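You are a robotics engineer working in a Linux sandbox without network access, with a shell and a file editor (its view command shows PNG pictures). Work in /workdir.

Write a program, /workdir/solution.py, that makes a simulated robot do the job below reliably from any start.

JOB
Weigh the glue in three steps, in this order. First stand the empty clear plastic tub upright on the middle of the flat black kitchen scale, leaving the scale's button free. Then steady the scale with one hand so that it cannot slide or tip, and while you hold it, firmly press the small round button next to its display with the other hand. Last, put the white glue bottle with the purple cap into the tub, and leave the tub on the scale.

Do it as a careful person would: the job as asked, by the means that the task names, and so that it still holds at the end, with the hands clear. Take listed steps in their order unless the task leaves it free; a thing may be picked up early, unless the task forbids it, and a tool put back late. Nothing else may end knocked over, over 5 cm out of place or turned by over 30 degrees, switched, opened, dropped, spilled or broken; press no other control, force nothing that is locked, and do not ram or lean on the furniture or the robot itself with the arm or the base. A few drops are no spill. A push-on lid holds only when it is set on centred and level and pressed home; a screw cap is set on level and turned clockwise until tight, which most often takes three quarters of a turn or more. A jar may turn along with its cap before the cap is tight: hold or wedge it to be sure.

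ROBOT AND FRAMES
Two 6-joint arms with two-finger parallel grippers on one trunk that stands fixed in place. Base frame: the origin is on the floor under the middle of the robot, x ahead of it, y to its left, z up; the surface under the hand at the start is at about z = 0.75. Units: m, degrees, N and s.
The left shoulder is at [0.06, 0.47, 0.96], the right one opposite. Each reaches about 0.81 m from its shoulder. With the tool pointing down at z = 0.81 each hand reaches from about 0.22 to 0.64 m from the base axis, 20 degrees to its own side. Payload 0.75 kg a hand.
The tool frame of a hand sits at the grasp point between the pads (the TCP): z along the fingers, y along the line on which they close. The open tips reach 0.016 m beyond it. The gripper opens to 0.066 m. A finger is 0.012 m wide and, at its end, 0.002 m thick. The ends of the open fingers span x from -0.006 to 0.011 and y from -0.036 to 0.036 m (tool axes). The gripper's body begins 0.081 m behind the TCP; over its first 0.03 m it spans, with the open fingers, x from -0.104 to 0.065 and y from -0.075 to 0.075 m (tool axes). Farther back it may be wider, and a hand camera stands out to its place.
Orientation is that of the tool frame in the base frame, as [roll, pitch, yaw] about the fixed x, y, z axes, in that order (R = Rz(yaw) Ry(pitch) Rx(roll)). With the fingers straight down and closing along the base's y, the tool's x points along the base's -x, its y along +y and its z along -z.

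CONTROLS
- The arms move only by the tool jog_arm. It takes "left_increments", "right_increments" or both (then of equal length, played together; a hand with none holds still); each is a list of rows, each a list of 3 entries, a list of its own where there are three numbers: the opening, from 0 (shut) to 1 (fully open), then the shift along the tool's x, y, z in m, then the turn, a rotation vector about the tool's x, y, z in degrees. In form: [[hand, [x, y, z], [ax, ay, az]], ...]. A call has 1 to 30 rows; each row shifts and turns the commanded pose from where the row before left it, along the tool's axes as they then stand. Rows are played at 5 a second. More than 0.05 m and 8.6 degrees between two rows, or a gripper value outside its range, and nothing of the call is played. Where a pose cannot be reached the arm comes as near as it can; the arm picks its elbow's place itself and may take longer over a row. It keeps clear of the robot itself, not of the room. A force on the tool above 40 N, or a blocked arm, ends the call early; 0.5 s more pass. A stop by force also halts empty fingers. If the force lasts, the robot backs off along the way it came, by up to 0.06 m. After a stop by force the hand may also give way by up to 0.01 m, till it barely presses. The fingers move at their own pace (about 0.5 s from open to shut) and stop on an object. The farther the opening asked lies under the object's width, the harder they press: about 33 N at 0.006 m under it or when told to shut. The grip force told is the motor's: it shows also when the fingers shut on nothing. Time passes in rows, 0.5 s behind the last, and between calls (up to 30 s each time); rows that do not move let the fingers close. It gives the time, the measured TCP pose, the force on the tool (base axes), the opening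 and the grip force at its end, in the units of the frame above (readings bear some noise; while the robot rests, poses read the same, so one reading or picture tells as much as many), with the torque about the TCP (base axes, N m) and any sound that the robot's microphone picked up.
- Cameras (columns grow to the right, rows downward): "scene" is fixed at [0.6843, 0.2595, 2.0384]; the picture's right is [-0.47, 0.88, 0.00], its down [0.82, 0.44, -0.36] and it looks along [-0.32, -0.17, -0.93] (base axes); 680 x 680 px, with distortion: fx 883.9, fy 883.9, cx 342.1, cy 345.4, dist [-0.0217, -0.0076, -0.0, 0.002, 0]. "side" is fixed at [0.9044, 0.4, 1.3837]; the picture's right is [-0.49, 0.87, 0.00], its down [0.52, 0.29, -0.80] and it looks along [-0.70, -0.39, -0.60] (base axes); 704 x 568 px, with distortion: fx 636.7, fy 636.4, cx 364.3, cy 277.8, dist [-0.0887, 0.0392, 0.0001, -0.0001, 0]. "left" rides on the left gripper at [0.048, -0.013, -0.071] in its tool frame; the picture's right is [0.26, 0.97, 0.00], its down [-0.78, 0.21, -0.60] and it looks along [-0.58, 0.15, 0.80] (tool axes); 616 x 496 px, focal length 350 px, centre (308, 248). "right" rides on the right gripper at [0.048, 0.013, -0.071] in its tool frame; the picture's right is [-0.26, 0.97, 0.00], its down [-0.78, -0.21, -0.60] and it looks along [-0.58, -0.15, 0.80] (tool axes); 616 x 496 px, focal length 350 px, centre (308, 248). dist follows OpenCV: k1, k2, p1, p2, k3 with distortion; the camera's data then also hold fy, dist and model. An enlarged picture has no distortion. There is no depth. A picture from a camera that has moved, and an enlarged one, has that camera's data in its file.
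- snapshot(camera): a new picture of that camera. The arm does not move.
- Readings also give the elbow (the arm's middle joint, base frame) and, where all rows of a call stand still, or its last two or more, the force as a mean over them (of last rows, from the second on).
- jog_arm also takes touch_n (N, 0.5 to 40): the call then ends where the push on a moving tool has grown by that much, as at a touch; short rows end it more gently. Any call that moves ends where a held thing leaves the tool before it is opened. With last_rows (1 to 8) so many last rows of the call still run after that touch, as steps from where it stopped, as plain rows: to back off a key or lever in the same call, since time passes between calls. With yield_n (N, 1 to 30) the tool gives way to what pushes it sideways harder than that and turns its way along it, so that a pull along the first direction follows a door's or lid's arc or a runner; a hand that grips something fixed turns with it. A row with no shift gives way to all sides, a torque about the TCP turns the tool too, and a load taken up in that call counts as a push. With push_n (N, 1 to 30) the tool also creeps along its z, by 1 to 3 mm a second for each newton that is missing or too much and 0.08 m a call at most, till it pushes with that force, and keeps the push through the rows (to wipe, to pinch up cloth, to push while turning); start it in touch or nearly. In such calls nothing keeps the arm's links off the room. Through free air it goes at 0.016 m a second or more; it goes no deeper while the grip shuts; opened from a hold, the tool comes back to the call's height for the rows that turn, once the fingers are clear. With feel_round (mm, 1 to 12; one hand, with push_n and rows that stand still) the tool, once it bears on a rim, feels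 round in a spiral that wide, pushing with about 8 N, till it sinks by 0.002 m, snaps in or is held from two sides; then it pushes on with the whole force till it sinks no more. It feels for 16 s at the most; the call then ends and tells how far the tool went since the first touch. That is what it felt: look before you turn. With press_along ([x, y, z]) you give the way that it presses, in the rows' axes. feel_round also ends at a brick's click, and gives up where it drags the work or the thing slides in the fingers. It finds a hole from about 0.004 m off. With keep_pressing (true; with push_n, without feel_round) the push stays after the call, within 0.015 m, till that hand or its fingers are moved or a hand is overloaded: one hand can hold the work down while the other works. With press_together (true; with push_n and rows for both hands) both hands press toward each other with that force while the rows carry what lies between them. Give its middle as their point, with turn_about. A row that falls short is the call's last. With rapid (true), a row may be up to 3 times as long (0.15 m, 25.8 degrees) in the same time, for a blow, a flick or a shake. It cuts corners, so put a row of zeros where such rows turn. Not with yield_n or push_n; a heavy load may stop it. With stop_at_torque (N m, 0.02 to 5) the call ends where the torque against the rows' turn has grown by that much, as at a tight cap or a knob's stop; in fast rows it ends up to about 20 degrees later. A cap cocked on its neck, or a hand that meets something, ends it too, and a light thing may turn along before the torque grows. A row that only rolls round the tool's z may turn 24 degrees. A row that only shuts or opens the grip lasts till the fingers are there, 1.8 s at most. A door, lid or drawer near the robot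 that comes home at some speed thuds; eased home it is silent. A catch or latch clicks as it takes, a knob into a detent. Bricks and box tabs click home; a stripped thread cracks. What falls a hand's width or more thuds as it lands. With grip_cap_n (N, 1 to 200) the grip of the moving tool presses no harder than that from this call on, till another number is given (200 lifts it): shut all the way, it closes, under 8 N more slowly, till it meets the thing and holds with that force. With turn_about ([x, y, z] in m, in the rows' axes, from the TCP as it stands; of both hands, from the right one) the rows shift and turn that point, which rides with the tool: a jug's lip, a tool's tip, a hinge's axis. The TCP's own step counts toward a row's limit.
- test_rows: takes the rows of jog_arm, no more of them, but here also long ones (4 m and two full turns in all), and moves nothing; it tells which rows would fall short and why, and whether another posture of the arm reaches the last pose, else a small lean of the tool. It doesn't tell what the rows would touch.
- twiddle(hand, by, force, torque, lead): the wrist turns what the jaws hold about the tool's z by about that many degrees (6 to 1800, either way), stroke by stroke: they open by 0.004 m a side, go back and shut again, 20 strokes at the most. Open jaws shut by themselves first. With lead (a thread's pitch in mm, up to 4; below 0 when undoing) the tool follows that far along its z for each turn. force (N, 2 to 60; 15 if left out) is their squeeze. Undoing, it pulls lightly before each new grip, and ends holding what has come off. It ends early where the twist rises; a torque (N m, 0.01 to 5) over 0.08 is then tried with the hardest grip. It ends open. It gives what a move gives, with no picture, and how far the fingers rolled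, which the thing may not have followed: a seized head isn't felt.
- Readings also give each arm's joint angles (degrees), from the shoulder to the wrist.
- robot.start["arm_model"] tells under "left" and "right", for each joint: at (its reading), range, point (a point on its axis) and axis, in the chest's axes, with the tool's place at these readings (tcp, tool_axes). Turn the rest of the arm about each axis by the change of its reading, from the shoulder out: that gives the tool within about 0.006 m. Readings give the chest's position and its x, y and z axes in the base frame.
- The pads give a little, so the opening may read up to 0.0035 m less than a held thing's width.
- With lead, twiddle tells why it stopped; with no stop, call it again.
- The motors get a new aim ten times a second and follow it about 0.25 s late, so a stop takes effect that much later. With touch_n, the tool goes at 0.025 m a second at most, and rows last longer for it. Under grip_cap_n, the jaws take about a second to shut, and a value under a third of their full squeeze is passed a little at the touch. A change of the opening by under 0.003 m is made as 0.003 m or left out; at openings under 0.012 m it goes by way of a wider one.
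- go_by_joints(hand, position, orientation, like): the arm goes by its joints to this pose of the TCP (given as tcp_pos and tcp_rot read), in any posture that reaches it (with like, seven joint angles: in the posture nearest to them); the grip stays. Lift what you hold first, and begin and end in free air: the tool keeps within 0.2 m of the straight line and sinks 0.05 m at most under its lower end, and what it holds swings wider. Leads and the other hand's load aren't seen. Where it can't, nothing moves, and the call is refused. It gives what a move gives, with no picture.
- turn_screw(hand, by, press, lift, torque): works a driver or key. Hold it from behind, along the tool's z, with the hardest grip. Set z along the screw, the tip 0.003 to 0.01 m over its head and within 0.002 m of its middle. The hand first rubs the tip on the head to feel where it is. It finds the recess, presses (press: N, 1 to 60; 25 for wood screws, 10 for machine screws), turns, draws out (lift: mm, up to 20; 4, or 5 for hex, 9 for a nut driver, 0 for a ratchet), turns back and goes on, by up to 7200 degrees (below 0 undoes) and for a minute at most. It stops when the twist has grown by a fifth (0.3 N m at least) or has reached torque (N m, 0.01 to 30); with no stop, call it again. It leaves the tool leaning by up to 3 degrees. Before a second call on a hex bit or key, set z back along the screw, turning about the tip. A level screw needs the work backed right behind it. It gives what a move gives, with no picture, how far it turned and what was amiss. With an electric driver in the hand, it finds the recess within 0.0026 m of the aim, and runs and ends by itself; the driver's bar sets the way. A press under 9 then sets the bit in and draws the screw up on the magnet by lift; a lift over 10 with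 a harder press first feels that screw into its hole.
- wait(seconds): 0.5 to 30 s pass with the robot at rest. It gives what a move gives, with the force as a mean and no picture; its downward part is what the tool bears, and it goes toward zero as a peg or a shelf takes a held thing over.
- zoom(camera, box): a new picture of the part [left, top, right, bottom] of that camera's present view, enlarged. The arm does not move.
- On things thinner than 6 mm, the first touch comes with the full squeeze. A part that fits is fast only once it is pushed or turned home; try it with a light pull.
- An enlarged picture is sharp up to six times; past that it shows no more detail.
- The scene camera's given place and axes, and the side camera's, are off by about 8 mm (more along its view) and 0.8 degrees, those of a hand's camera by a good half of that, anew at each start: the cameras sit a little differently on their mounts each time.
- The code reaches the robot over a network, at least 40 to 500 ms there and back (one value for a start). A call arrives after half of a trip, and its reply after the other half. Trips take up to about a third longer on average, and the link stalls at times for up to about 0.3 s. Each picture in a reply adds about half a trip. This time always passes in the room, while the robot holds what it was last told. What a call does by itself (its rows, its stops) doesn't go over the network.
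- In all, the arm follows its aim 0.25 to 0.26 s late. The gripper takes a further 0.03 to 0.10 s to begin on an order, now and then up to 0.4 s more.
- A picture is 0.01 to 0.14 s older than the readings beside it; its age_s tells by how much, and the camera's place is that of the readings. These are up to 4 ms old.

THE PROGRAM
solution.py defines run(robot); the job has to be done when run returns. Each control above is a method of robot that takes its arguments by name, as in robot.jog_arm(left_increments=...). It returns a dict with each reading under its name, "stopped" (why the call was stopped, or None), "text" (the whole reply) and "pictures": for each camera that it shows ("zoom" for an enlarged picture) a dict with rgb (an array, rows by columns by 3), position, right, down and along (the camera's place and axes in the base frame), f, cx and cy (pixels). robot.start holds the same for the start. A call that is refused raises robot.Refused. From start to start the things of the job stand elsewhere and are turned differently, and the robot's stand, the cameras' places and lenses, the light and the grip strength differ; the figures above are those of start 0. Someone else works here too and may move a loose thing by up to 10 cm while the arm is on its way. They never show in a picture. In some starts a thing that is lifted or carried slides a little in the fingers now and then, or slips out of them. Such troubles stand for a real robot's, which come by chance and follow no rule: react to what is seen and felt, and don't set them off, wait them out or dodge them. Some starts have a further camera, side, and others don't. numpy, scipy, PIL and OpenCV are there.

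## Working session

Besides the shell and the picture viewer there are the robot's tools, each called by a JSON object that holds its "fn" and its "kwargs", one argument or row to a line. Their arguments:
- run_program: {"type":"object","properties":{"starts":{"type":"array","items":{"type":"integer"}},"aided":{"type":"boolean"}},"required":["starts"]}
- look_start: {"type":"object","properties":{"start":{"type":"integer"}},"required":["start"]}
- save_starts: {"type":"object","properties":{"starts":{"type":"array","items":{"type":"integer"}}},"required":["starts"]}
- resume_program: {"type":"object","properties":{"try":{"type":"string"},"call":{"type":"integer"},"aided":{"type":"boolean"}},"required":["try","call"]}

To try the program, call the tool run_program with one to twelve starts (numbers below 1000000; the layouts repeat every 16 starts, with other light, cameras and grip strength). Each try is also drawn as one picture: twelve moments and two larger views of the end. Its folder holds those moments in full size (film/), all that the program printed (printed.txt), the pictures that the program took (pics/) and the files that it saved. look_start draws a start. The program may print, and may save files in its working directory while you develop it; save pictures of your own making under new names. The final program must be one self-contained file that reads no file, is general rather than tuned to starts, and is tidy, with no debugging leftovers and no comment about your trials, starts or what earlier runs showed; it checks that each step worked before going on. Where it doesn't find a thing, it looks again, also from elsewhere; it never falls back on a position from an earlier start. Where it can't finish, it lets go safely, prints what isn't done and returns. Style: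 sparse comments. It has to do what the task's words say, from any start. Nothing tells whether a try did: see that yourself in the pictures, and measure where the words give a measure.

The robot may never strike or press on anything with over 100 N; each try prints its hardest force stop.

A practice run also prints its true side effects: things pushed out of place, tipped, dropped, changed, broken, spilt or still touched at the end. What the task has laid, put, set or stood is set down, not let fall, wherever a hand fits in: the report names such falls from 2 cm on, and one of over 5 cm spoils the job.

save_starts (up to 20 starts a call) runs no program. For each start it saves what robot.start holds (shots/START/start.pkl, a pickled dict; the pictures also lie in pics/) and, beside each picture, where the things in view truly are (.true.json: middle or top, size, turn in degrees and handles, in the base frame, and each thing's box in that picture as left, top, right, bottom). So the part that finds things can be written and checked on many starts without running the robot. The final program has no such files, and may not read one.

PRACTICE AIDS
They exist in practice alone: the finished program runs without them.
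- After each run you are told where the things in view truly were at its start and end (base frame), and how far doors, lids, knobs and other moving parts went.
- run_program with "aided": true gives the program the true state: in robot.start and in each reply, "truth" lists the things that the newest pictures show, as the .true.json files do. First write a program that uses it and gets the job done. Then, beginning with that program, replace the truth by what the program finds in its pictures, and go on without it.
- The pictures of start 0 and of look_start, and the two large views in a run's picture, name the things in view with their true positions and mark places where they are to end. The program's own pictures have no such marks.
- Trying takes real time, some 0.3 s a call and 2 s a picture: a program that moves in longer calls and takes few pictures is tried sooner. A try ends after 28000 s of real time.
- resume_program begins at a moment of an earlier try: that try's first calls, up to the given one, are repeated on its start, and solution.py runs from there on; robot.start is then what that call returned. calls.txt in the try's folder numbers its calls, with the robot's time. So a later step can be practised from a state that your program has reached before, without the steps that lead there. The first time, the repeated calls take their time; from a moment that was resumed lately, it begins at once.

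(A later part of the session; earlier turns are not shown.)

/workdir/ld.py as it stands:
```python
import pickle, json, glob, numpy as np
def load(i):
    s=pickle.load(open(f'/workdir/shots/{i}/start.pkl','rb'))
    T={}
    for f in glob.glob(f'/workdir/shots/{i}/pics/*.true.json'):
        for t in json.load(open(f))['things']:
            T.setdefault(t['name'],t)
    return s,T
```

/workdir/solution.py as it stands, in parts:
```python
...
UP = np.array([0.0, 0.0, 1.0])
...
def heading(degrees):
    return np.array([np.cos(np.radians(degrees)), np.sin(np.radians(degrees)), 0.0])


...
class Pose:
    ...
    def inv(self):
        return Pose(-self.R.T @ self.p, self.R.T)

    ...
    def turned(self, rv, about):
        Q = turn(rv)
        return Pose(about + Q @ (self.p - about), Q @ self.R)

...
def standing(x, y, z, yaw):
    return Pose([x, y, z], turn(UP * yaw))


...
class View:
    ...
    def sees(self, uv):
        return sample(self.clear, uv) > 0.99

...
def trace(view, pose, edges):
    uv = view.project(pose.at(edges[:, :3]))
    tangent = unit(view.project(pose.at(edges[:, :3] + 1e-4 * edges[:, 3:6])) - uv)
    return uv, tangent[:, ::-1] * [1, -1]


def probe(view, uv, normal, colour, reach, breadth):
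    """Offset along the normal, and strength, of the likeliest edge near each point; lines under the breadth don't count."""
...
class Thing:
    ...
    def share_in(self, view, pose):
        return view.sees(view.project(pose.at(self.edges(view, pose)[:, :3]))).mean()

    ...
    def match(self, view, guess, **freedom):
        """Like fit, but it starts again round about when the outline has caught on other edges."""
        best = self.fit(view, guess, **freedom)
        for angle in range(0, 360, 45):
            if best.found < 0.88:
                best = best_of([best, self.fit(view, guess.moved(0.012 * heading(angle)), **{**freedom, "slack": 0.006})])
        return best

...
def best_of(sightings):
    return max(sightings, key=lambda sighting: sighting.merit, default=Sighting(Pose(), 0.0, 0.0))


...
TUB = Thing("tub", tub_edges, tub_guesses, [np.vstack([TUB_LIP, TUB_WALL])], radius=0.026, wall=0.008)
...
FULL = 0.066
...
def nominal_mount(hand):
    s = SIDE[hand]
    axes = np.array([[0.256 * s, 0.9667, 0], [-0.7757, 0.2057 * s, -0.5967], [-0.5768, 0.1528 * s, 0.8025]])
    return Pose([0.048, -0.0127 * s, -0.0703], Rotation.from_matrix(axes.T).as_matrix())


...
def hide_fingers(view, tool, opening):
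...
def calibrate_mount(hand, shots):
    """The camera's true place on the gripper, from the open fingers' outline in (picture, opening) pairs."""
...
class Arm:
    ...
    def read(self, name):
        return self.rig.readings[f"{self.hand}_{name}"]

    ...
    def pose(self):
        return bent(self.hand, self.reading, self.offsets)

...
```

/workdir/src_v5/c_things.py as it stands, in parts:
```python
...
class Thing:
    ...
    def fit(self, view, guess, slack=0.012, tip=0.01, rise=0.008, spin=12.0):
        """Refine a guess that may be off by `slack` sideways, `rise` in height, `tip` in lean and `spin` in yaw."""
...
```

{"fn": "run_program", "kwargs": {
  "starts": [112,113,114,115,116,117,118,119,120,121,122,123],
  "aided": false
}}

```text
start 112: the program ran to its end; ended at 243 s after 151 calls; force stops 0; side effects: none; picture: runs/029_start112/film.png
truly, at the start (base frame, m): scrap tub middle [0.39, 0.328, 0.785], turned -180.0 degrees; kitchen scale pan top [0.389, -0.01, 0.768], turned -46.0 degrees; kitchen scale middle [0.376, -0.022, 0.759], turned -46.0 degrees; kitchen scale tare button middle [0.352, -0.121, 0.769], slid to -0.0 (shut 0.0, open 0.002); glue bottle middle [0.367, -0.275, 0.837], turned 103.0 degrees; foam offcut middle [0.629, 0.251, 0.819], turned 96.0 degrees; foam offcut middle [0.654, 0.228, 0.81], turned 144.0 degrees; foam offcut middle [0.628, 0.133, 0.789], turned 2.0 degrees; foam offcut middle [0.642, 0.317, 0.786], turned 65.0 degrees; foam offcut middle [0.672, 0.128, 0.823], turned 94.0 degrees; foam bar middle [0.681, 0.328, 0.795], turned 29.0 degrees; foam offcut middle [0.681, 0.122, 0.806], turned 67.0 degrees; foam scrap middle [0.69, 0.307, 0.793], turned 102.0 degrees;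 foam offcut middle [0.728, 0.257, 0.828], turned 121.0 degrees; foam offcut middle [0.73, 0.238, 0.806], turned 101.0 degrees
truly, at the end (base frame, m): scrap tub middle [0.393, -0.01, 0.803], turned -47.0 degrees; kitchen scale pan top [0.389, -0.01, 0.768], turned -46.0 degrees; kitchen scale middle [0.376, -0.022, 0.759], turned -46.0 degrees; kitchen scale tare button middle [0.352, -0.121, 0.769], slid to -0.0 (shut 0.0, open 0.002); glue bottle middle [0.396, -0.009, 0.859], turned 26.0 degrees; pencil middle [0.45, -0.84, 0.754], turned 96.0 degrees; wooden box lid middle [0.65, -0.526, 0.819], turned to -0.0 degrees (shut 0.0, open 100.0)
truly, parts that move: kitchen scale tare button slides from 0 (shut) to 2 (open) mm: -0 at the start, -0 to 2 on the way, -0 at the end; wooden box lid turns from 0 (shut) to 100 (open) degrees: -0 at the start, -0 to -0 on the way, -0 at the end
Looking again, as the glue bottle is not where it was.
Looking again, as the right arm was stopped in row 5 (right hand): the held thing left the tool; the commanded pose is now the measured one.
Done.

start 113: the program ran to its end; ended at 161 s after 112 calls; force stops 0; side effects: none; picture: runs/029_start113/film.png
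truly, at the start (base frame, m): scrap tub middle [0.397, 0.257, 0.785], turned -43.0 degrees; kitchen scale pan top [0.45, -0.021, 0.768], turned -64.0 degrees; kitchen scale middle [0.434, -0.029, 0.759], turned -64.0 degrees; kitchen scale tare button middle [0.381, -0.116, 0.769], slid to -0.0 (shut 0.0, open 0.002); glue bottle middle [0.404, -0.382, 0.837], turned -91.0 degrees; foam offcut middle [0.679, 0.201, 0.819], turned 96.0 degrees; foam offcut middle [0.678, 0.083, 0.789], turned 2.0 degrees; foam offcut middle [0.704, 0.178, 0.81], turned 144.0 degrees; foam offcut middle [0.722, 0.078, 0.823], turned 94.0 degrees; foam offcut middle [0.731, 0.072, 0.806], turned 67.0 degrees; foam offcut middle [0.692, 0.267, 0.786], turned 65.0 degrees
truly, at the end (base frame, m): scrap tub middle [0.451, -0.021, 0.803], turned -64.0 degrees; kitchen scale pan top [0.45, -0.021, 0.768], turned -63.0 degrees; kitchen scale middle [0.434, -0.029, 0.759], turned -63.0 degrees; kitchen scale tare button middle [0.382, -0.117, 0.769], slid to -0.0 (shut 0.0, open 0.002); glue bottle middle [0.449, -0.004, 0.859], turned -153.0 degrees; pot of red poster paint middle [0.35, 0.66, 0.771], turned 90.0 degrees; pot of green poster paint middle [0.35, 0.75, 0.771], turned 90.0 degrees; flat paint brush middle [0.425, 0.74, 0.755], turned 92.0 degrees; unpainted foam flower head middle [0.52, 0.661, 0.759], turned 104.0 degrees; tumbler middle [0.36, 0.86, 0.796], turned 90.0 degrees; unpainted foam flower head middle [0.519, 0.76, 0.759], turned 74.0 degrees
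truly, parts that move: kitchen scale tare button slides from 0 (shut) to 2 (open) mm: -0 at the start, -0 to 2 on the way, -0 at the end; wooden box lid turns from 0 (shut) to 100 (open) degrees: -0 at the start, -0 to -0 on the way, -0 at the end
Done.

start 114: the program ran to its end; ended at 214 s after 115 calls; force stops 0; side effects: none; picture: runs/029_start114/film.png
truly, at the start (base frame, m): scrap tub middle [0.347, 0.333, 0.785], turned 33.0 degrees; kitchen scale pan top [0.371, 0.01, 0.768], turned -72.0 degrees; kitchen scale middle [0.354, 0.004, 0.759], turned -72.0 degrees; kitchen scale tare button middle [0.29, -0.075, 0.769], slid to -0.0 (shut 0.0, open 0.002); glue bottle middle [0.498, -0.24, 0.837], turned -115.0 degrees; foam offcut middle [0.629, 0.251, 0.819], turned 96.0 degrees; foam flower middle [0.759, -0.145, 0.791], turned 90.0 degrees; foam flower middle [0.756, -0.067, 0.791], turned 90.0 degrees; foam tulip middle [0.771, -0.095, 0.807], turned 90.0 degrees; foam offcut middle [0.654, 0.229, 0.81], turned 144.0 degrees; foam offcut middle [0.628, 0.133, 0.789], turned 3.0 degrees; foam flower middle [0.761, -0.223, 0.791], turned 90.0 degrees; foam offcut middle [0.672, 0.129, 0.823], turned 94.0 degrees; foam offcut middle [0.642, 0.317, 0.786], turned 65.0 degrees; foam offcut middle [0.681, 0.122, 0.806], turned 67.0 degrees; foam flower middle [0.785, -0.016, 0.791], turned 90.0 degrees
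truly, at the end (base frame, m): scrap tub middle [0.374, 0.006, 0.803], turned -72.0 degrees; kitchen scale pan top [0.371, 0.01, 0.768], turned -72.0 degrees; kitchen scale middle [0.354, 0.004, 0.759], turned -72.0 degrees; kitchen scale tare button middle [0.29, -0.075, 0.769], slid to -0.0 (shut 0.0, open 0.002); glue bottle middle [0.375, 0.007, 0.859], turned -162.0 degrees; flat paint brush middle [0.375, 0.79, 0.755], turned 92.0 degrees; pencil middle [0.45, -0.84, 0.754], turned 96.0 degrees; wooden box lid middle [0.65, -0.526, 0.819], turned to -0.0 degrees (shut 0.0, open 100.0); foam stem middle [0.546, 0.791, 0.755], turned 90.0 degrees
truly, parts that move: kitchen scale tare button slides from 0 (shut) to 2 (open) mm: -0 at the start, -0 to 2 on the way, -0 at the end; wooden box lid turns from 0 (shut) to 100 (open) degrees: -0 at the start, -0 to -0 on the way, -0 at the end
Done.

start 115: the program ran to its end; ended at 180 s after 120 calls; force stops 0; side effects: none; picture: runs/029_start115/film.png
truly, at the start (base frame, m): scrap tub middle [0.432, 0.276, 0.785], turned 50.0 degrees; kitchen scale pan top [0.416, -0.01, 0.768], turned -114.0 degrees; kitchen scale middle [0.4, -0.003, 0.759], turned -114.0 degrees; kitchen scale tare button middle [0.299, -0.019, 0.769], slid to -0.0 (shut 0.0, open 0.002); glue bottle middle [0.443, -0.348, 0.837], turned -144.0 degrees
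truly, at the end (base frame, m): scrap tub middle [0.42, -0.013, 0.803], turned 66.0 degrees; kitchen scale pan top [0.417, -0.01, 0.768], turned -114.0 degrees; kitchen scale middle [0.4, -0.003, 0.759], turned -114.0 degrees; kitchen scale tare button middle [0.299, -0.019, 0.769], slid to -0.0 (shut 0.0, open 0.002); glue bottle middle [0.418, -0.014, 0.859], turned 157.0 degrees; pencil middle [0.5, -0.84, 0.754], turned 96.0 degrees
truly, parts that move: kitchen scale tare button slides from 0 (shut) to 2 (open) mm: -0 at the start, -0 to 2 on the way, -0 at the end; wooden box lid turns from 0 (shut) to 100 (open) degrees: -0 at the start, -0 to -0 on the way, -0 at the end
Done.

start 116: the program ran to its end; ended at 181 s after 117 calls; force stops 0; side effects: none; picture: runs/029_start116/film.png
truly, at the start (base frame, m): scrap tub middle [0.415, 0.27, 0.785], turned -68.0 degrees; kitchen scale pan top [0.495, 0.052, 0.768], turned -89.0 degrees; kitchen scale middle [0.477, 0.052, 0.759], turned -89.0 degrees; kitchen scale tare button middle [0.392, -0.004, 0.769], slid to -0.0 (shut 0.0, open 0.002); glue bottle middle [0.531, -0.203, 0.837], turned -136.0 degrees; foam offcut middle [0.679, 0.201, 0.819], turned 96.0 degrees; foam offcut middle [0.692, 0.267, 0.786], turned 65.0 degrees; foam offcut middle [0.704, 0.178, 0.81], turned 144.0 degrees
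truly, at the end (base frame, m): scrap tub middle [0.497, 0.047, 0.803], turned -89.0 degrees; kitchen scale pan top [0.495, 0.052, 0.768], turned -89.0 degrees; kitchen scale middle [0.477, 0.052, 0.759], turned -89.0 degrees; kitchen scale tare button middle [0.392, -0.004, 0.769], slid to -0.0 (shut 0.0, open 0.002); glue bottle middle [0.497, 0.05, 0.859], turned -150.0 degrees
truly, parts that move: kitchen scale tare button slides from 0 (shut) to 2 (open) mm: -0 at the start, -0 to 2 on the way, -0 at the end; wooden box lid turns from 0 (shut) to 100 (open) degrees: -0 at the start, -0 to -0 on the way, -0 at the end
Done.

start 117: the program ran to its end; ended at 177 s after 114 calls; force stops 0; side effects: none; picture: runs/029_start117/film.png
truly, at the start (base frame, m): scrap tub middle [0.313, 0.2, 0.785], turned 164.0 degrees; kitchen scale pan top [0.418, 0.0, 0.768], turned -90.0 degrees; kitchen scale middle [0.4, 0.0, 0.759], turned -90.0 degrees; kitchen scale tare button middle [0.314, -0.055, 0.769], slid to -0.0 (shut 0.0, open 0.002); glue bottle middle [0.331, -0.2, 0.837], turned -85.0 degrees; foam offcut middle [0.629, 0.251, 0.819], turned 96.0 degrees; foam offcut middle [0.628, 0.133, 0.789], turned 3.0 degrees
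truly, at the end (base frame, m): scrap tub middle [0.422, -0.003, 0.803], turned 89.0 degrees; kitchen scale pan top [0.418, 0.0, 0.768], turned -90.0 degrees; kitchen scale middle [0.4, 0.0, 0.759], turned -90.0 degrees; kitchen scale tare button middle [0.314, -0.055, 0.769], slid to -0.0 (shut 0.0, open 0.002); glue bottle middle [0.423, -0.001, 0.859], turned -164.0 degrees; pot of red poster paint middle [0.3, 0.71, 0.771], turned 90.0 degrees; pot of green poster paint middle [0.3, 0.8, 0.771], turned 90.0 degrees; unpainted foam flower head middle [0.469, 0.711, 0.759], turned 104.0 degrees; flat paint brush middle [0.375, 0.79, 0.755], turned 92.0 degrees; unpainted foam flower head middle [0.469, 0.81, 0.759], turned 74.0 degrees; tumbler middle [0.31, 0.91, 0.796], turned 90.0 degrees; pencil middle [0.45, -0.84, 0.754], turned 96.0 degrees; wooden box lid middle [0.65, -0.526, 0.819], turned to -0.0 degrees (shut 0.0, open 100.0)
truly, parts that move: kitchen scale tare button slides from 0 (shut) to 2 (open) mm: -0 at the start, -0 to 2 on the way, -0 at the end; wooden box lid turns from 0 (shut) to 100 (open) degrees: -0 at the start, -0 to -0 on the way, -0 at the end
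Done.

start 118: the program ran to its end; ended at 192 s after 128 calls; force stops 0; side effects: none; picture: runs/029_start118/film.png
truly, at the start (base frame, m): scrap tub middle [0.378, 0.343, 0.785], turned 110.0 degrees; kitchen scale pan top [0.412, 0.016, 0.768], turned -89.0 degrees; kitchen scale middle [0.394, 0.016, 0.759], turned -89.0 degrees; kitchen scale tare button middle [0.309, -0.041, 0.769], slid to -0.0 (shut 0.0, open 0.002); glue bottle middle [0.468, -0.146, 0.837], turned 28.0 degrees; foam flower middle [0.759, -0.096, 0.791], turned 90.0 degrees; foam flower middle [0.756, -0.017, 0.791], turned 90.0 degrees; foam tulip middle [0.771, -0.045, 0.807], turned 90.0 degrees; foam flower middle [0.761, -0.174, 0.791], turned 90.0 degrees; foam offcut middle [0.628, 0.183, 0.789], turned 2.0 degrees
truly, at the end (base frame, m): scrap tub middle [0.415, 0.016, 0.803], turned 91.0 degrees; kitchen scale pan top [0.412, 0.016, 0.768], turned -89.0 degrees; kitchen scale middle [0.394, 0.016, 0.759], turned -89.0 degrees; kitchen scale tare button middle [0.31, -0.041, 0.769], slid to -0.0 (shut 0.0, open 0.002); glue bottle middle [0.415, 0.018, 0.859], turned 18.0 degrees; pencil middle [0.45, -0.79, 0.754], turned 96.0 degrees; pen pot middle [0.32, -0.91, 0.799], turned 90.0 degrees
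truly, parts that move: kitchen scale tare button slides from 0 (shut) to 2 (open) mm: -0 at the start, -0 to 2 on the way, -0 at the end; wooden box lid turns from 0 (shut) to 100 (open) degrees: -0 at the start, -0 to -0 on the way, -0 at the end
Looking again, as the tub is not where it was.
Done.

start 119: the program ran to its end; ended at 219 s after 121 calls; force stops 0; side effects: none; picture: runs/029_start119/film.png
truly, at the start (base frame, m): scrap tub middle [0.384, 0.287, 0.785], turned -2.0 degrees; kitchen scale pan top [0.408, 0.068, 0.768], turned -103.0 degrees; kitchen scale middle [0.39, 0.072, 0.759], turned -103.0 degrees; kitchen scale tare button middle [0.294, 0.038, 0.769], slid to -0.0 (shut 0.0, open 0.002); glue bottle middle [0.351, -0.273, 0.837], turned 123.0 degrees; foam offcut middle [0.679, 0.301, 0.819], turned 96.0 degrees
truly, at the end (base frame, m): scrap tub middle [0.412, 0.065, 0.803], turned -103.0 degrees; kitchen scale pan top [0.408, 0.068, 0.768], turned -103.0 degrees; kitchen scale middle [0.39, 0.072, 0.759], turned -103.0 degrees; kitchen scale tare button middle [0.294, 0.037, 0.769], slid to -0.0 (shut 0.0, open 0.002); glue bottle middle [0.413, 0.069, 0.859], turned -165.0 degrees; pot of red poster paint middle [0.35, 0.76, 0.771], turned 90.0 degrees; pot of green poster paint middle [0.35, 0.85, 0.771], turned 90.0 degrees; unpainted foam flower head middle [0.52, 0.761, 0.759], turned 104.0 degrees; flat paint brush middle [0.425, 0.84, 0.755], turned 92.0 degrees; pencil middle [0.5, -0.79, 0.754], turned 96.0 degrees; pen pot middle [0.37, -0.91, 0.799], turned 90.0 degrees
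truly, parts that move: kitchen scale tare button slides from 0 (shut) to 2 (open) mm: -0 at the start, -0 to 2 on the way, -0 at the end; wooden box lid turns from 0 (shut) to 100 (open) degrees: -0 at the start, -0 to -0 on the way, -0 at the end
Done.

start 120: the program ran to its end; ended at 198 s after 132 calls; force stops 0; side effects: none; picture: runs/029_start120/film.png
truly, at the start (base frame, m): scrap tub middle [0.418, 0.25, 0.785], turned -27.0 degrees; kitchen scale pan top [0.448, -0.06, 0.768], turned -112.0 degrees; kitchen scale middle [0.431, -0.053, 0.759], turned -112.0 degrees; kitchen scale tare button middle [0.331, -0.071, 0.769], slid to -0.0 (shut 0.0, open 0.002); glue bottle middle [0.42, -0.311, 0.837], turned 93.0 degrees
truly, at the end (base frame, m): scrap tub middle [0.455, -0.068, 0.803], turned -113.0 degrees; kitchen scale pan top [0.448, -0.06, 0.768], turned -112.0 degrees; kitchen scale middle [0.431, -0.053, 0.759], turned -112.0 degrees; kitchen scale tare button middle [0.331, -0.071, 0.769], slid to -0.0 (shut 0.0, open 0.002); glue bottle middle [0.455, -0.064, 0.859], turned -6.0 degrees; pot of red poster paint middle [0.35, 0.71, 0.771], turned 90.0 degrees; pot of green poster paint middle [0.35, 0.8, 0.771], turned 90.0 degrees; flat paint brush middle [0.425, 0.79, 0.755], turned 92.0 degrees; unpainted foam flower head middle [0.519, 0.711, 0.759], turned 104.0 degrees; tumbler middle [0.36, 0.91, 0.796], turned 90.0 degrees; unpainted foam flower head middle [0.519, 0.81, 0.759], turned 74.0 degrees; pencil middle [0.5, -0.84, 0.754], turned 96.0 degrees
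truly, parts that move: kitchen scale tare button slides from 0 (shut) to 2 (open) mm: -0 at the start, -0 to 2 on the way, -0 at the end; wooden box lid turns from 0 (shut) to 100 (open) degrees: -0 at the start, -0 to -0 on the way, -0 at the end
Looking again, as the tub is not where it was.
Done.

start 121: the program ran to its end; ended at 446 s after 254 calls; force stops 0; side effects: none; picture: runs/029_start121/film.png
truly, at the start (base frame, m): scrap tub middle [0.324, 0.277, 0.785], turned -3.0 degrees; kitchen scale pan top [0.363, -0.043, 0.768], turned -111.0 degrees; kitchen scale middle [0.346, -0.037, 0.759], turned -111.0 degrees; kitchen scale tare button middle [0.246, -0.058, 0.769], slid to -0.0 (shut 0.0, open 0.002); glue bottle middle [0.42, -0.223, 0.837], turned 169.0 degrees; foam offcut middle [0.629, 0.251, 0.819], turned 96.0 degrees; foam offcut middle [0.628, 0.133, 0.789], turned 3.0 degrees; foam offcut middle [0.654, 0.229, 0.81], turned 144.0 degrees; foam offcut middle [0.672, 0.129, 0.823], turned 94.0 degrees; foam offcut middle [0.681, 0.122, 0.806], turned 67.0 degrees; foam offcut middle [0.642, 0.317, 0.786], turned 65.0 degrees; foam bar middle [0.681, 0.328, 0.795], turned 29.0 degrees; foam offcut middle [0.728, 0.257, 0.828], turned 121.0 degrees; foam scrap middle [0.689, 0.307, 0.793], turned 102.0 degrees; foam offcut middle [0.73, 0.238, 0.806], turned 101.0 degrees; foam offcut middle [0.742, 0.248, 0.79], turned 55.0 degrees
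truly, at the end (base frame, m): scrap tub middle [0.368, -0.05, 0.803], turned -111.0 degrees; kitchen scale pan top [0.363, -0.044, 0.768], turned -111.0 degrees; kitchen scale middle [0.347, -0.038, 0.759], turned -111.0 degrees; kitchen scale tare button middle [0.247, -0.059, 0.769], slid to -0.0 (shut 0.0, open 0.002); glue bottle middle [0.372, -0.051, 0.859], turned 159.0 degrees; pencil middle [0.45, -0.84, 0.754], turned 96.0 degrees; wooden box lid middle [0.65, -0.526, 0.819], turned to -0.0 degrees (shut 0.0, open 100.0)
truly, parts that move: kitchen scale tare button slides from 0 (shut) to 2 (open) mm: -0 at the start, -0 to 2 on the way, -0 at the end; wooden box lid turns from 0 (shut) to 100 (open) degrees: -0 at the start, -0 to -0 on the way, -0 at the end
Looking again, as the tub is not where it was.
Looking again, as the tub is not where it was.
Looking again, as the tub was moved.
Done.

start 122: the program ran to its end; ended at 194 s after 115 calls; force stops 0; side effects: none; picture: runs/029_start122/film.png
truly, at the start (base frame, m): scrap tub middle [0.366, 0.33, 0.785], turned -18.0 degrees; kitchen scale pan top [0.445, -0.035, 0.768], turned -95.0 degrees; kitchen scale middle [0.427, -0.034, 0.759], turned -95.0 degrees; kitchen scale tare button middle [0.336, -0.081, 0.769], slid to -0.0 (shut 0.0, open 0.002); glue bottle middle [0.255, -0.251, 0.837], turned -80.0 degrees; foam offcut middle [0.629, 0.251, 0.819], turned 96.0 degrees; foam offcut middle [0.654, 0.229, 0.81], turned 144.0 degrees; foam offcut middle [0.642, 0.317, 0.786], turned 65.0 degrees; foam offcut middle [0.628, 0.133, 0.789], turned 3.0 degrees; foam offcut middle [0.672, 0.129, 0.823], turned 94.0 degrees; foam bar middle [0.681,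 0.328, 0.795], turned 29.0 degrees; foam scrap middle [0.689, 0.307, 0.793], turned 102.0 degrees; foam offcut middle [0.728, 0.257, 0.828], turned 121.0 degrees; foam offcut middle [0.681, 0.122, 0.806], turned 67.0 degrees; foam offcut middle [0.73, 0.238, 0.806], turned 101.0 degrees; foam sheet offcut middle [0.624, 0.482, 0.766], turned 102.0 degrees
truly, at the end (base frame, m): scrap tub middle [0.448, -0.036, 0.803], turned 85.0 degrees; kitchen scale pan top [0.445, -0.036, 0.768], turned -95.0 degrees; kitchen scale middle [0.427, -0.034, 0.759], turned -95.0 degrees; kitchen scale tare button middle [0.337, -0.081, 0.769], slid to -0.0 (shut 0.0, open 0.002); glue bottle middle [0.449, -0.031, 0.859], turned 159.0 degrees; pencil middle [0.45, -0.84, 0.754], turned 96.0 degrees; wooden box lid middle [0.65, -0.526, 0.819], turned to -0.0 degrees (shut 0.0, open 100.0)
truly, parts that move: kitchen scale tare button slides from 0 (shut) to 2 (open) mm: -0 at the start, -0 to 2 on the way, -0 at the end; wooden box lid turns from 0 (shut) to 100 (open) degrees: -0 at the start, -0 to -0 on the way, -0 at the end
Done.

start 123: the program ran to its end; ended at 199 s after 120 calls; force stops 0; side effects: none; picture: runs/029_start123/film.png
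truly, at the start (base frame, m): scrap tub middle [0.362, 0.358, 0.785], turned -122.0 degrees; kitchen scale pan top [0.37, 0.071, 0.768], turned -101.0 degrees; kitchen scale middle [0.352, 0.074, 0.759], turned -101.0 degrees; kitchen scale tare button middle [0.257, 0.036, 0.769], slid to -0.0 (shut 0.0, open 0.002); glue bottle middle [0.387, -0.247, 0.837], turned 165.0 degrees
truly, at the end (base frame, m): scrap tub middle [0.373, 0.067, 0.803], turned 79.0 degrees; kitchen scale pan top [0.37, 0.071, 0.768], turned -101.0 degrees; kitchen scale middle [0.352, 0.074, 0.759], turned -101.0 degrees; kitchen scale tare button middle [0.257, 0.036, 0.769], slid to -0.0 (shut 0.0, open 0.002); glue bottle middle [0.374, 0.067, 0.859], turned -163.0 degrees; pot of red poster paint middle [0.3, 0.71, 0.771], turned 90.0 degrees; unpainted foam flower head middle [0.469, 0.711, 0.759], turned 104.0 degrees; pencil middle [0.45, -0.84, 0.754], turned 96.0 degrees; wooden box lid middle [0.65, -0.526, 0.819], turned to -0.0 degrees (shut 0.0, open 100.0)
truly, parts that move: kitchen scale tare button slides from 0 (shut) to 2 (open) mm: -0 at the start, -0 to 2 on the way, -0 at the end; wooden box lid turns from 0 (shut) to 100 (open) degrees: -0 at the start, -0 to -0 on the way, -0 at the end
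Done.
```

View /workdir/runs/029_start121/film.png

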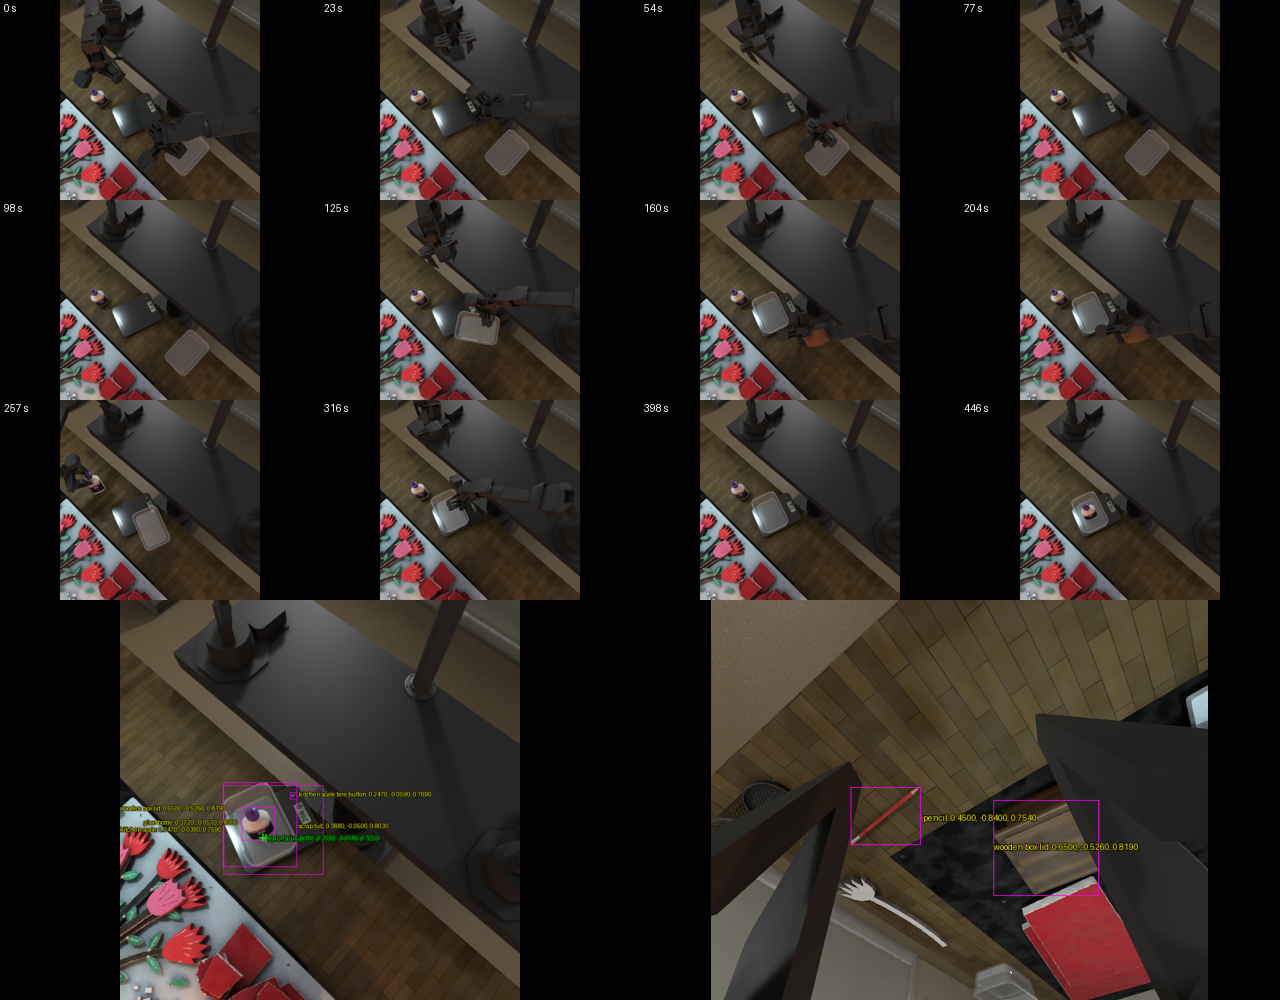

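```bash
cd /workdir; ls runs/029_start121 runs/029_start121/pics | head -120; cut -c1-170 runs/029_start121/calls.txt | head -20; cat mont.py
```

```text
runs/029_start121:
calls.txt
film
film.png
pics
printed.txt
solution.py

runs/029_start121/pics:
000_left.json
000_left.png
000_right.json
000_right.png
000_scene.json
000_scene.png
000_side.json
000_side.png
004_left.json
004_left.png
005_right.json
005_right.png
006_scene.json
006_scene.png
007_zoom.json
007_zoom.png
008_zoom.json
008_zoom.png
009_zoom.json
009_zoom.png
010_zoom.json
010_zoom.png
011_zoom.json
011_zoom.png
016_zoom.json
016_zoom.png
017_zoom.json
017_zoom.png
021_zoom.json
021_zoom.png
022_right.json
022_right.png
026_zoom.json
026_zoom.png
027_zoom.json
027_zoom.png
028_scene.json
028_scene.png
029_zoom.json
029_zoom.png
030_zoom.json
030_zoom.png
031_zoom.json
031_zoom.png
036_zoom.json
036_zoom.png
041_zoom.json
041_zoom.png
043_left.json
043_left.png
050_scene.json
050_scene.png
051_zoom.json
051_zoom.png
052_zoom.json
052_zoom.png
053_zoom.json
053_zoom.png
058_zoom.json
058_zoom.png
063_zoom.json
063_zoom.png
065_left.json
065_left.png
072_scene.json
072_scene.png
073_zoom.json
073_zoom.png
074_zoom.json
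074_zoom.png
075_zoom.json
075_zoom.png
080_zoom.json
080_zoom.png
085_zoom.json
085_zoom.png
087_left.json
087_left.png
096_zoom.json
096_zoom.png
098_zoom.json
098_zoom.png
110_scene.json
110_scene.png
111_zoom.json
111_zoom.png
112_zoom.json
112_zoom.png
113_zoom.json
113_zoom.png
119_left.json
119_left.png
122_left.json
122_left.png
132_zoom.json
132_zoom.png
135_zoom.json
135_zoom.png
151_scene.json
151_scene.png
152_zoom.json
152_zoom.png
153_zoom.json
153_zoom.png
154_zoom.json
154_zoom.png
158_right.json
158_right.png
161_right.json
161_right.png
163_right.json
1 3.4 s jog_arm
2 6.5 s jog_arm
3 6.8 s snapshot
4 7.9 s snapshot
5 8.8 s snapshot
6 10.6 s zoom
7 12.0 s zoom
8 13.1 s zoom
9 13.6 s zoom
10 14.2 s zoom
11 19.1 s jog_arm
12 23.0 s jog_arm
13 23.3 s zoom
14 23.8 s zoom
15 25.7 s jog_arm
16 28.1 s jog_arm
17 28.4 s zoom
18 28.9 s snapshot
19 33.4 s jog_arm
20 37.4 s jog_arm
import sys, cv2, numpy as np
def mont(ims,out,cols=3,w=640,gain=1.0,labels=None):
    r=[]
    h=max(int(w*i.shape[0]/i.shape[1]) for i in ims)
    for k,i in enumerate(ims):
        hh=int(w*i.shape[0]/i.shape[1])
        j=cv2.resize(i,(w,hh),interpolation=cv2.INTER_AREA if w<i.shape[1] else cv2.INTER_CUBIC)
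        if gain!=1: j=np.clip(255*(j/255.)**(1/gain),0,255).astype(np.uint8)
        j=np.vstack([j,np.zeros((h-hh,w,3),np.uint8)])
        if labels: cv2.putText(j,str(labels[k]),(4,16),0,0.5,(0,255,255),1)
        r.append(j)
    while len(r)%cols: r.append(np.zeros_like(r[0]))
    cv2.imwrite(out,np.vstack([np.hstack(r[k:k+cols]) for k in range(0,len(r),cols)]))
if __name__=='__main__':
    out,cols,w,gain=sys.argv[1],int(sys.argv[2]),int(sys.argv[3]),float(sys.argv[4])
    fs=sys.argv[5:]
    mont([cv2.imread(f) for f in fs],out,cols,w,gain,['/'.join(f.split('/')[-3::2]) for f in fs])
```

```bash
cd /workdir && P=runs/029_start121/pics; python mont.py m0.png 3 520 1.5 $P/041_zoom.png $P/043_left.png $P/063_zoom.png $P/065_left.png $P/085_zoom.png $P/087_left.png; cat $P/043_left.json | head -40; sed -n 28,75p runs/029_start121/calls.txt | tr '\n' ';'
```

```text
{"position": [0.2611, 0.1981, 0.8605], "right": [-0.1649, 0.9792, 0.118], "down": [0.6442, 0.0163, 0.7648], "along": [0.7469, 0.2021, -0.6334], "f": 349.8, "cx": 308.0, "cy": 248.0, "age_s": 0.023}28 49.4 s jog_arm;29 52.6 s jog_arm;30 52.9 s zoom;31 54.4 s jog_arm;32 55.4 s jog_arm;33 56.5 s jog_arm;34 56.8 s zoom;35 58.5 s jog_arm;36 58.9 s snapshot;37 63.0 s jog_arm;38 64.5 s jog_arm;39 67.9 s jog_arm;40 69.4 s jog_arm;41 69.7 s snapshot;42 70.1 s zoom;43 71.5 s zoom;44 72.0 s zoom;45 76.8 s jog_arm;46 78.1 s jog_arm;47 81.4 s jog_arm;48 81.7 s zoom;49 83.2 s jog_arm;50 84.2 s jog_arm;51 85.2 s jog_arm;52 85.5 s zoom;53 87.2 s jog_arm;54 87.5 s snapshot;55 91.6 s jog_arm;56 93.0 s jog_arm;57 96.4 s jog_arm;58 97.6 s jog_arm;59 97.8 s snapshot;60 98.3 s zoom;61 99.6 s zoom;62 100.1 s zoom;63 104.9 s jog_arm;64 106.1 s jog_arm;65 109.3 s jog_arm;66 109.6 s zoom;67 111.1 s jog_arm;68 112.4 s jog_arm;69 113.3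 s jog_arm;70 113.6 s zoom;71 115.7 s jog_arm;72 116.0 s snapshot;73 117.5 s jog_arm;74 118.5 s jog_arm;75 120.4 s jog_arm;
```

View /workdir/m0.png

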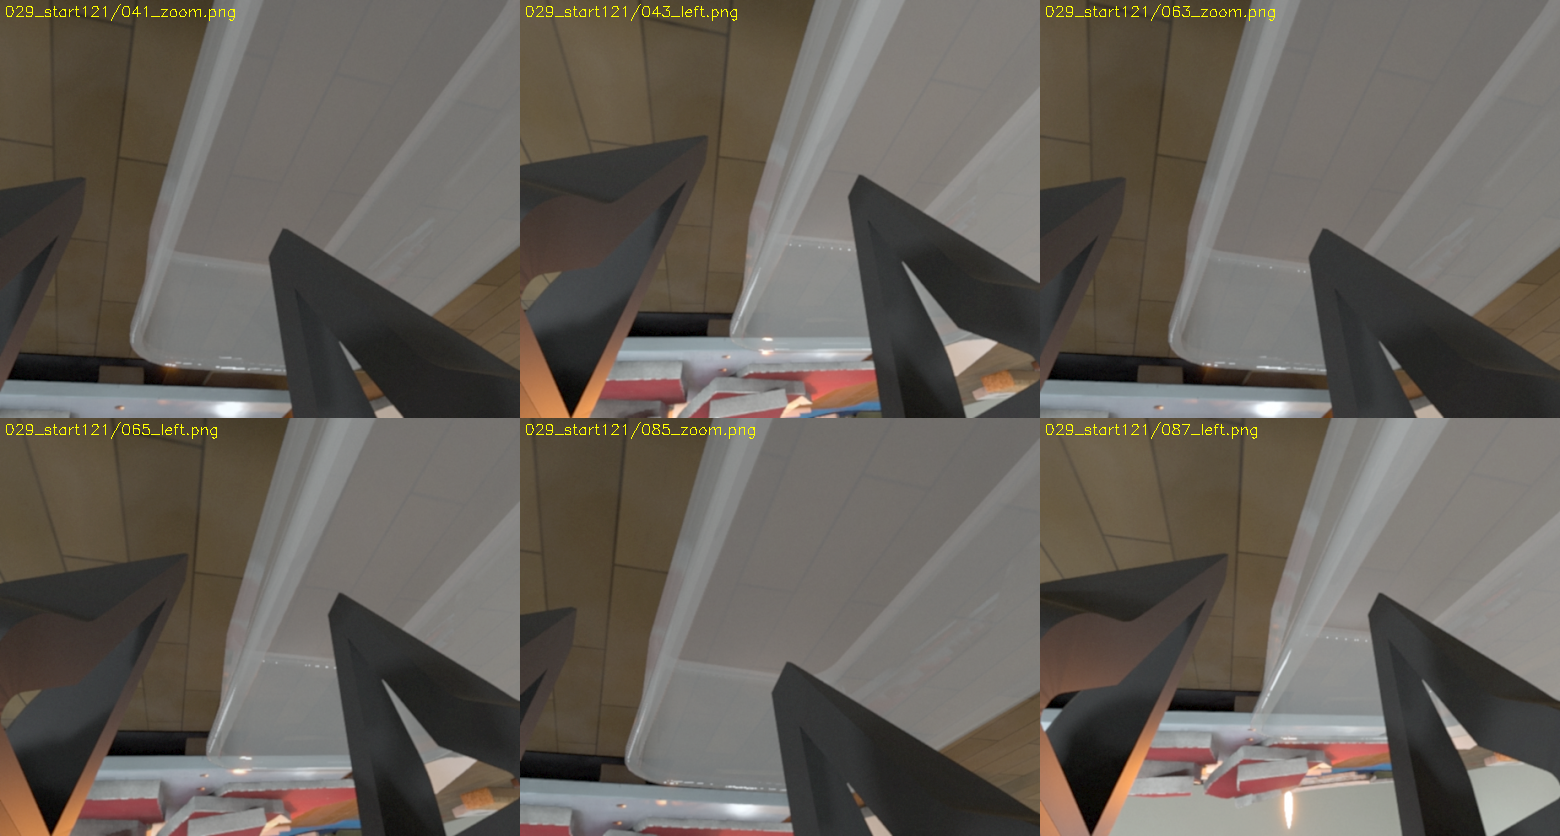

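```bash
cd /workdir && cat lib.py | head -60; cat > t30.py <<'E'
import json, cv2, numpy as np, sys
exec(open('solution.py').read())
P='runs/029_start121/pics/'
def pic(n):
    d=json.load(open(P+n+'.json')); d['rgb']=cv2.imread(P+n+'.png')[...,::-1].copy(); return d
mount=calibrate_mount('left',[(pic('000_left'),.0659),(pic('004_left'),.0659)])
def view(n,op=0.8*FULL):
    v=View(pic(n)); tool=v.pose@nominal_mount('left').inv()
    v.pose,v.pivot,v.play=tool@mount,tool.p,0.8
    hide_fingers(v,tool,op); return v,tool
ims=[]
for seq in (('036_zoom','041_zoom','043_left'),('058_zoom','063_zoom','065_left'),('080_zoom','085_zoom','087_left')):
    g=standing(.324,.277,.75,-3)
    for k,n in enumerate(seq):
        v,tool=view(n)
        if k==0:
            s=best_of(TUB.match(v,g.turned(t,tool.p),tip=4) for t in [0*UP]+[4*heading(a) for a in range(0,360,60)])
        else: s=TUB.match(v,g,**({'slack':.004} if k==2 else {}))
        print(n,round(s.found,2),round(s.seen,2),round(TUB.share_in(v,g),2),(s.pose.p-g.p).round(4))
        g=s.pose
        if k==2:
            e=TUB.edges(v,g); uv,nm=trace(v,g,e); sn=v.sees(uv); off,st=probe(v,uv[sn],nm[sn],e[sn,6:],3,3.75)
            im=v.rgb[...,::-1].copy()
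            for p,o,t in zip(uv[sn],off,st):
                ok=np.clip((t-.04)/.1,0,1)*np.exp(-(o/1.5)**2)
                cv2.circle(im,tuple(int(x) for x in p),2,(0,int(255*ok),int(255*(1-ok))),-1)
            ims.append(im)
cv2.imwrite('m0.png',np.hstack(ims))
E
python t30.py
```

```text
import glob, pickle, time
def note(*a): print(*[np.round(x,4) if isinstance(x,(np.ndarray,float)) else x for x in a])
for _f in sorted(glob.glob('/workdir/src/[a-z]_*.py')): exec(compile(open(_f).read(),_f,'exec'))
from ld import load
from mont import mont
NAMES={'scale':'kitchen scale','tub':'scrap tub','bottle':'glue bottle'}
def truepose(T,k):
    if isinstance(T,list): T={t['name']:t for t in T}
    t=T.get(NAMES[k])
    if t is None: return None
    return standing(*t['centre'][:2],t['foot_top_z'][0],t['yaw'])
def bgr(v,g=0.7): return np.clip(255*(v.rgb/255.)**g,0,255).astype(np.uint8)[...,::-1].copy()
def draw(im,v,pose,edges,c=(0,255,0),nrm=False):
    uv,n=trace(v,pose,edges)
    for q,m,s in zip(uv,n,v.sees(uv)):
        if abs(q).max()>5000: continue
        cv2.circle(im,tuple(int(round(a*16)) for a in q),12,c if s else (255,0,0),-1,cv2.LINE_AA,4)
        if nrm: cv2.line(im,tuple(int(a) for a in q),tuple(int(a) for a in q+5*m),(0,0,255))
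def picfile(path):
    import json
    p=json.load(open(path+'.json')); p['rgb']=cv2.imread(path+'.png')[...,::-1].copy(); return p
np.set_printoptions(suppress=True,linewidth=200)
036_zoom 0.96 0.59 0.57 [0.0137 0.0057 0.0044]
041_zoom 0.9 0.51 0.5 [-0.0022 -0.0029 -0.0007]
043_left 0.73 0.42 0.45 [-0.0116 -0.0034  0.0051]
058_zoom 0.96 0.59 0.58 [0.0141 0.006  0.0045]
063_zoom 0.9 0.5 0.5 [-0.0026 -0.0033 -0.001 ]
065_left 0.79 0.41 0.45 [-0.0112 -0.0032  0.0047]
080_zoom 0.96 0.58 0.55 [0.0151 0.002  0.0058]
085_zoom 0.77 0.51 0.5 [-0.0033 -0.0028 -0.0014]
087_left 0.79 0.45 0.46 [-0.0078 -0.002   0.0014]
```

View /workdir/m0.png

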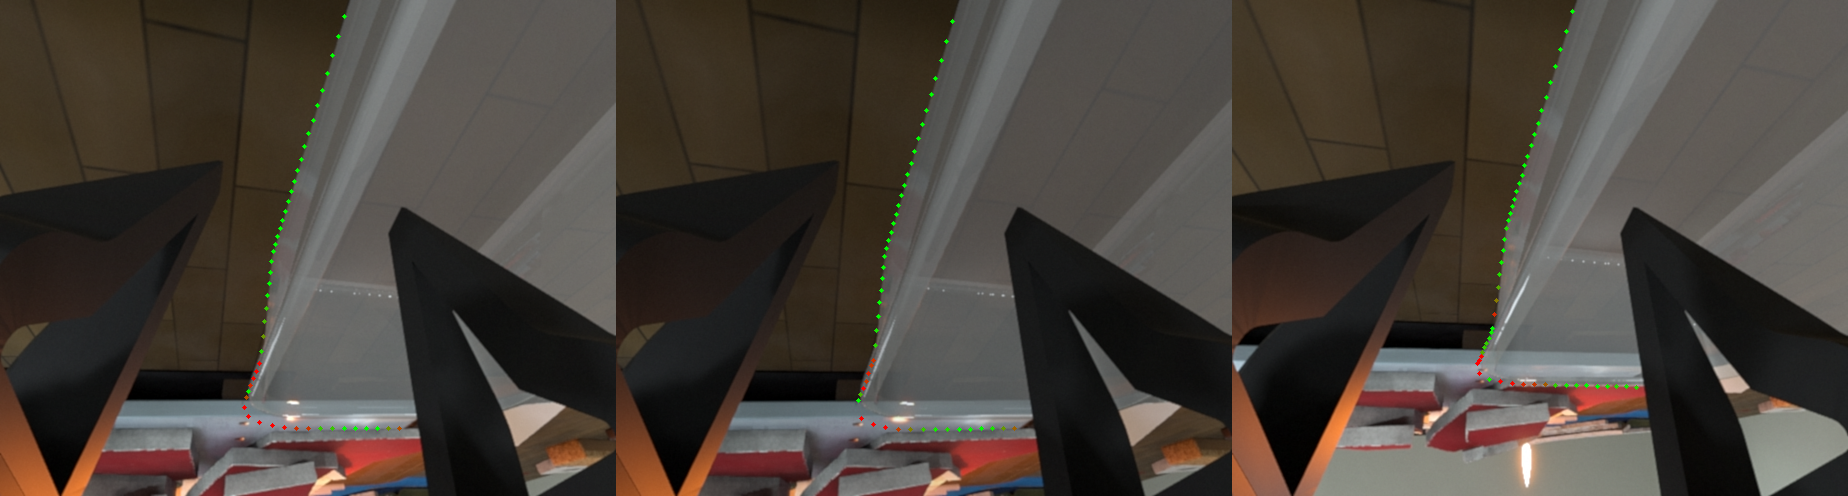

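```bash
cd /workdir && cat vl.py; cat t13.py | head -60; cat >> t30.py <<'E'
print()
for seq in (('036_zoom','041_zoom','043_left'),('058_zoom','063_zoom','065_left'),('080_zoom','085_zoom','087_left')):
    g=standing(.324,.277,.75,-3)
    v,tool=view(seq[0]); g=best_of(TUB.match(v,g.turned(t,tool.p),tip=4) for t in [0*UP]+[4*heading(a) for a in range(0,360,60)]).pose
    v,tool=view(seq[1]); g=TUB.match(v,g).pose
    v,tool=view(seq[2])
    for kw in (dict(slack=.004),dict(slack=.004,rise=.003,spin=2),dict(slack=.003,rise=.002,spin=2),dict(slack=.002,rise=.002,spin=1.5)):
        s=TUB.fit(v,g,**kw); print(seq[2],kw,round(s.found,2),(s.pose.p-g.p).round(4))
E
python t30.py | tail -12
```

```text
# loader of recorded views
exec(open('t8.py').read().split("if __name__")[0])
import os
TH={t.name:t for t in THINGS}; KEY={'scale':'scale','tub':'tub','glue bottle':'bottle'}
def stream(path):
    with open(path,'rb') as f:
        while True:
            try: yield pickle.load(f)
            except (EOFError,pickle.UnpicklingError): return
def pics_of(run):
    return [f[:-4] for f in sorted(glob.glob(run+'/pics/*.png')) if not os.path.basename(f).startswith('000')]
def mkview(run,d):
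    v=View(picfile(pics_of(run)[d['pic']-1])); m=d['view']
    v.pose=Pose(*m['pose']); v.pivot=m['pivot']; v.play=m['play']; v.clear=cv2.imdecode(m['clear'],0).astype(np.float32)
    return v
exec(open('vl.py').read())
import sys
def report(*a): pass
B=Bench(None); rows=[]
runs=sorted(sum([glob.glob('runs/'+a+'*') for a in sys.argv[2:]],[]))
for run in runs:
    for d in stream(run+'/views.pkl'):
        T=[t for t in d['truth'] if t['name']==NAMES[KEY[d['thing']]]]
        if not T or d['n']>135: continue
        th=TH[d['thing']]; g=Pose(*d['guess'])
        if np.linalg.norm((g.at(th.middle)-T[0]['centre'])[:2])>0.04 or d['view']['play']>3: continue
        fr={k:v for k,v in d['freedom'].items() if k in('slack','tip','rise','spin')}
        v=mkview(run,d); s=th.match(v,g,**fr)
        e=s.pose.at(th.middle)-T[0]['centre']
        rows.append((run[5:],d['n'],d['thing'],d['camera'] in SIDE,s.found,s.seen,np.linalg.norm(e[:2])*1000,abs(wrap(s.pose.yaw-T[0]['yaw'],180)),*s.pose.p))
pickle.dump(rows,open(f'/tmp/{sys.argv[1]}.pkl','wb'))
for n in TH:
    for hand in (False,True):
        a=np.array([r[4:8] for r in rows if r[2]==n and r[3]==hand])
        print(n,'hand' if hand else 'fixed',len(a),'found',np.percentile(a[:,0],[0,3,10,50]).round(2),'err',np.percentile(a[:,2],[50,90,100]).round(1),'yaw',np.percentile(a[:,3],[50,90,100]).round(1))
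043_left {'slack': 0.004} 0.72 [-0.0021 -0.0038  0.0026]
043_left {'slack': 0.004, 'rise': 0.003, 'spin': 2} 0.66 [ 0.0004 -0.0037  0.0019]
043_left {'slack': 0.003, 'rise': 0.002, 'spin': 2} 0.64 [-0.0003 -0.003   0.0003]
043_left {'slack': 0.002, 'rise': 0.002, 'spin': 1.5} 0.66 [-0.0006 -0.0032 -0.0002]
065_left {'slack': 0.004} 0.67 [-0.0004 -0.0035  0.0022]
065_left {'slack': 0.004, 'rise': 0.003, 'spin': 2} 0.65 [ 0.0007 -0.0035  0.0017]
065_left {'slack': 0.003, 'rise': 0.002, 'spin': 2} 0.65 [ 0.0012 -0.0034  0.0014]
065_left {'slack': 0.002, 'rise': 0.002, 'spin': 1.5} 0.63 [-0.0006 -0.0029 -0.0002]
087_left {'slack': 0.004} 0.72 [-0.0011 -0.0023  0.0003]
087_left {'slack': 0.004, 'rise': 0.003, 'spin': 2} 0.72 [-0.0011 -0.0023  0.0003]
087_left {'slack': 0.003, 'rise': 0.002, 'spin': 2} 0.72 [-0.0003 -0.0023  0.0002]
087_left {'slack': 0.002, 'rise': 0.002, 'spin': 1.5} 0.72 [ 0.     -0.0023  0.0001]
```

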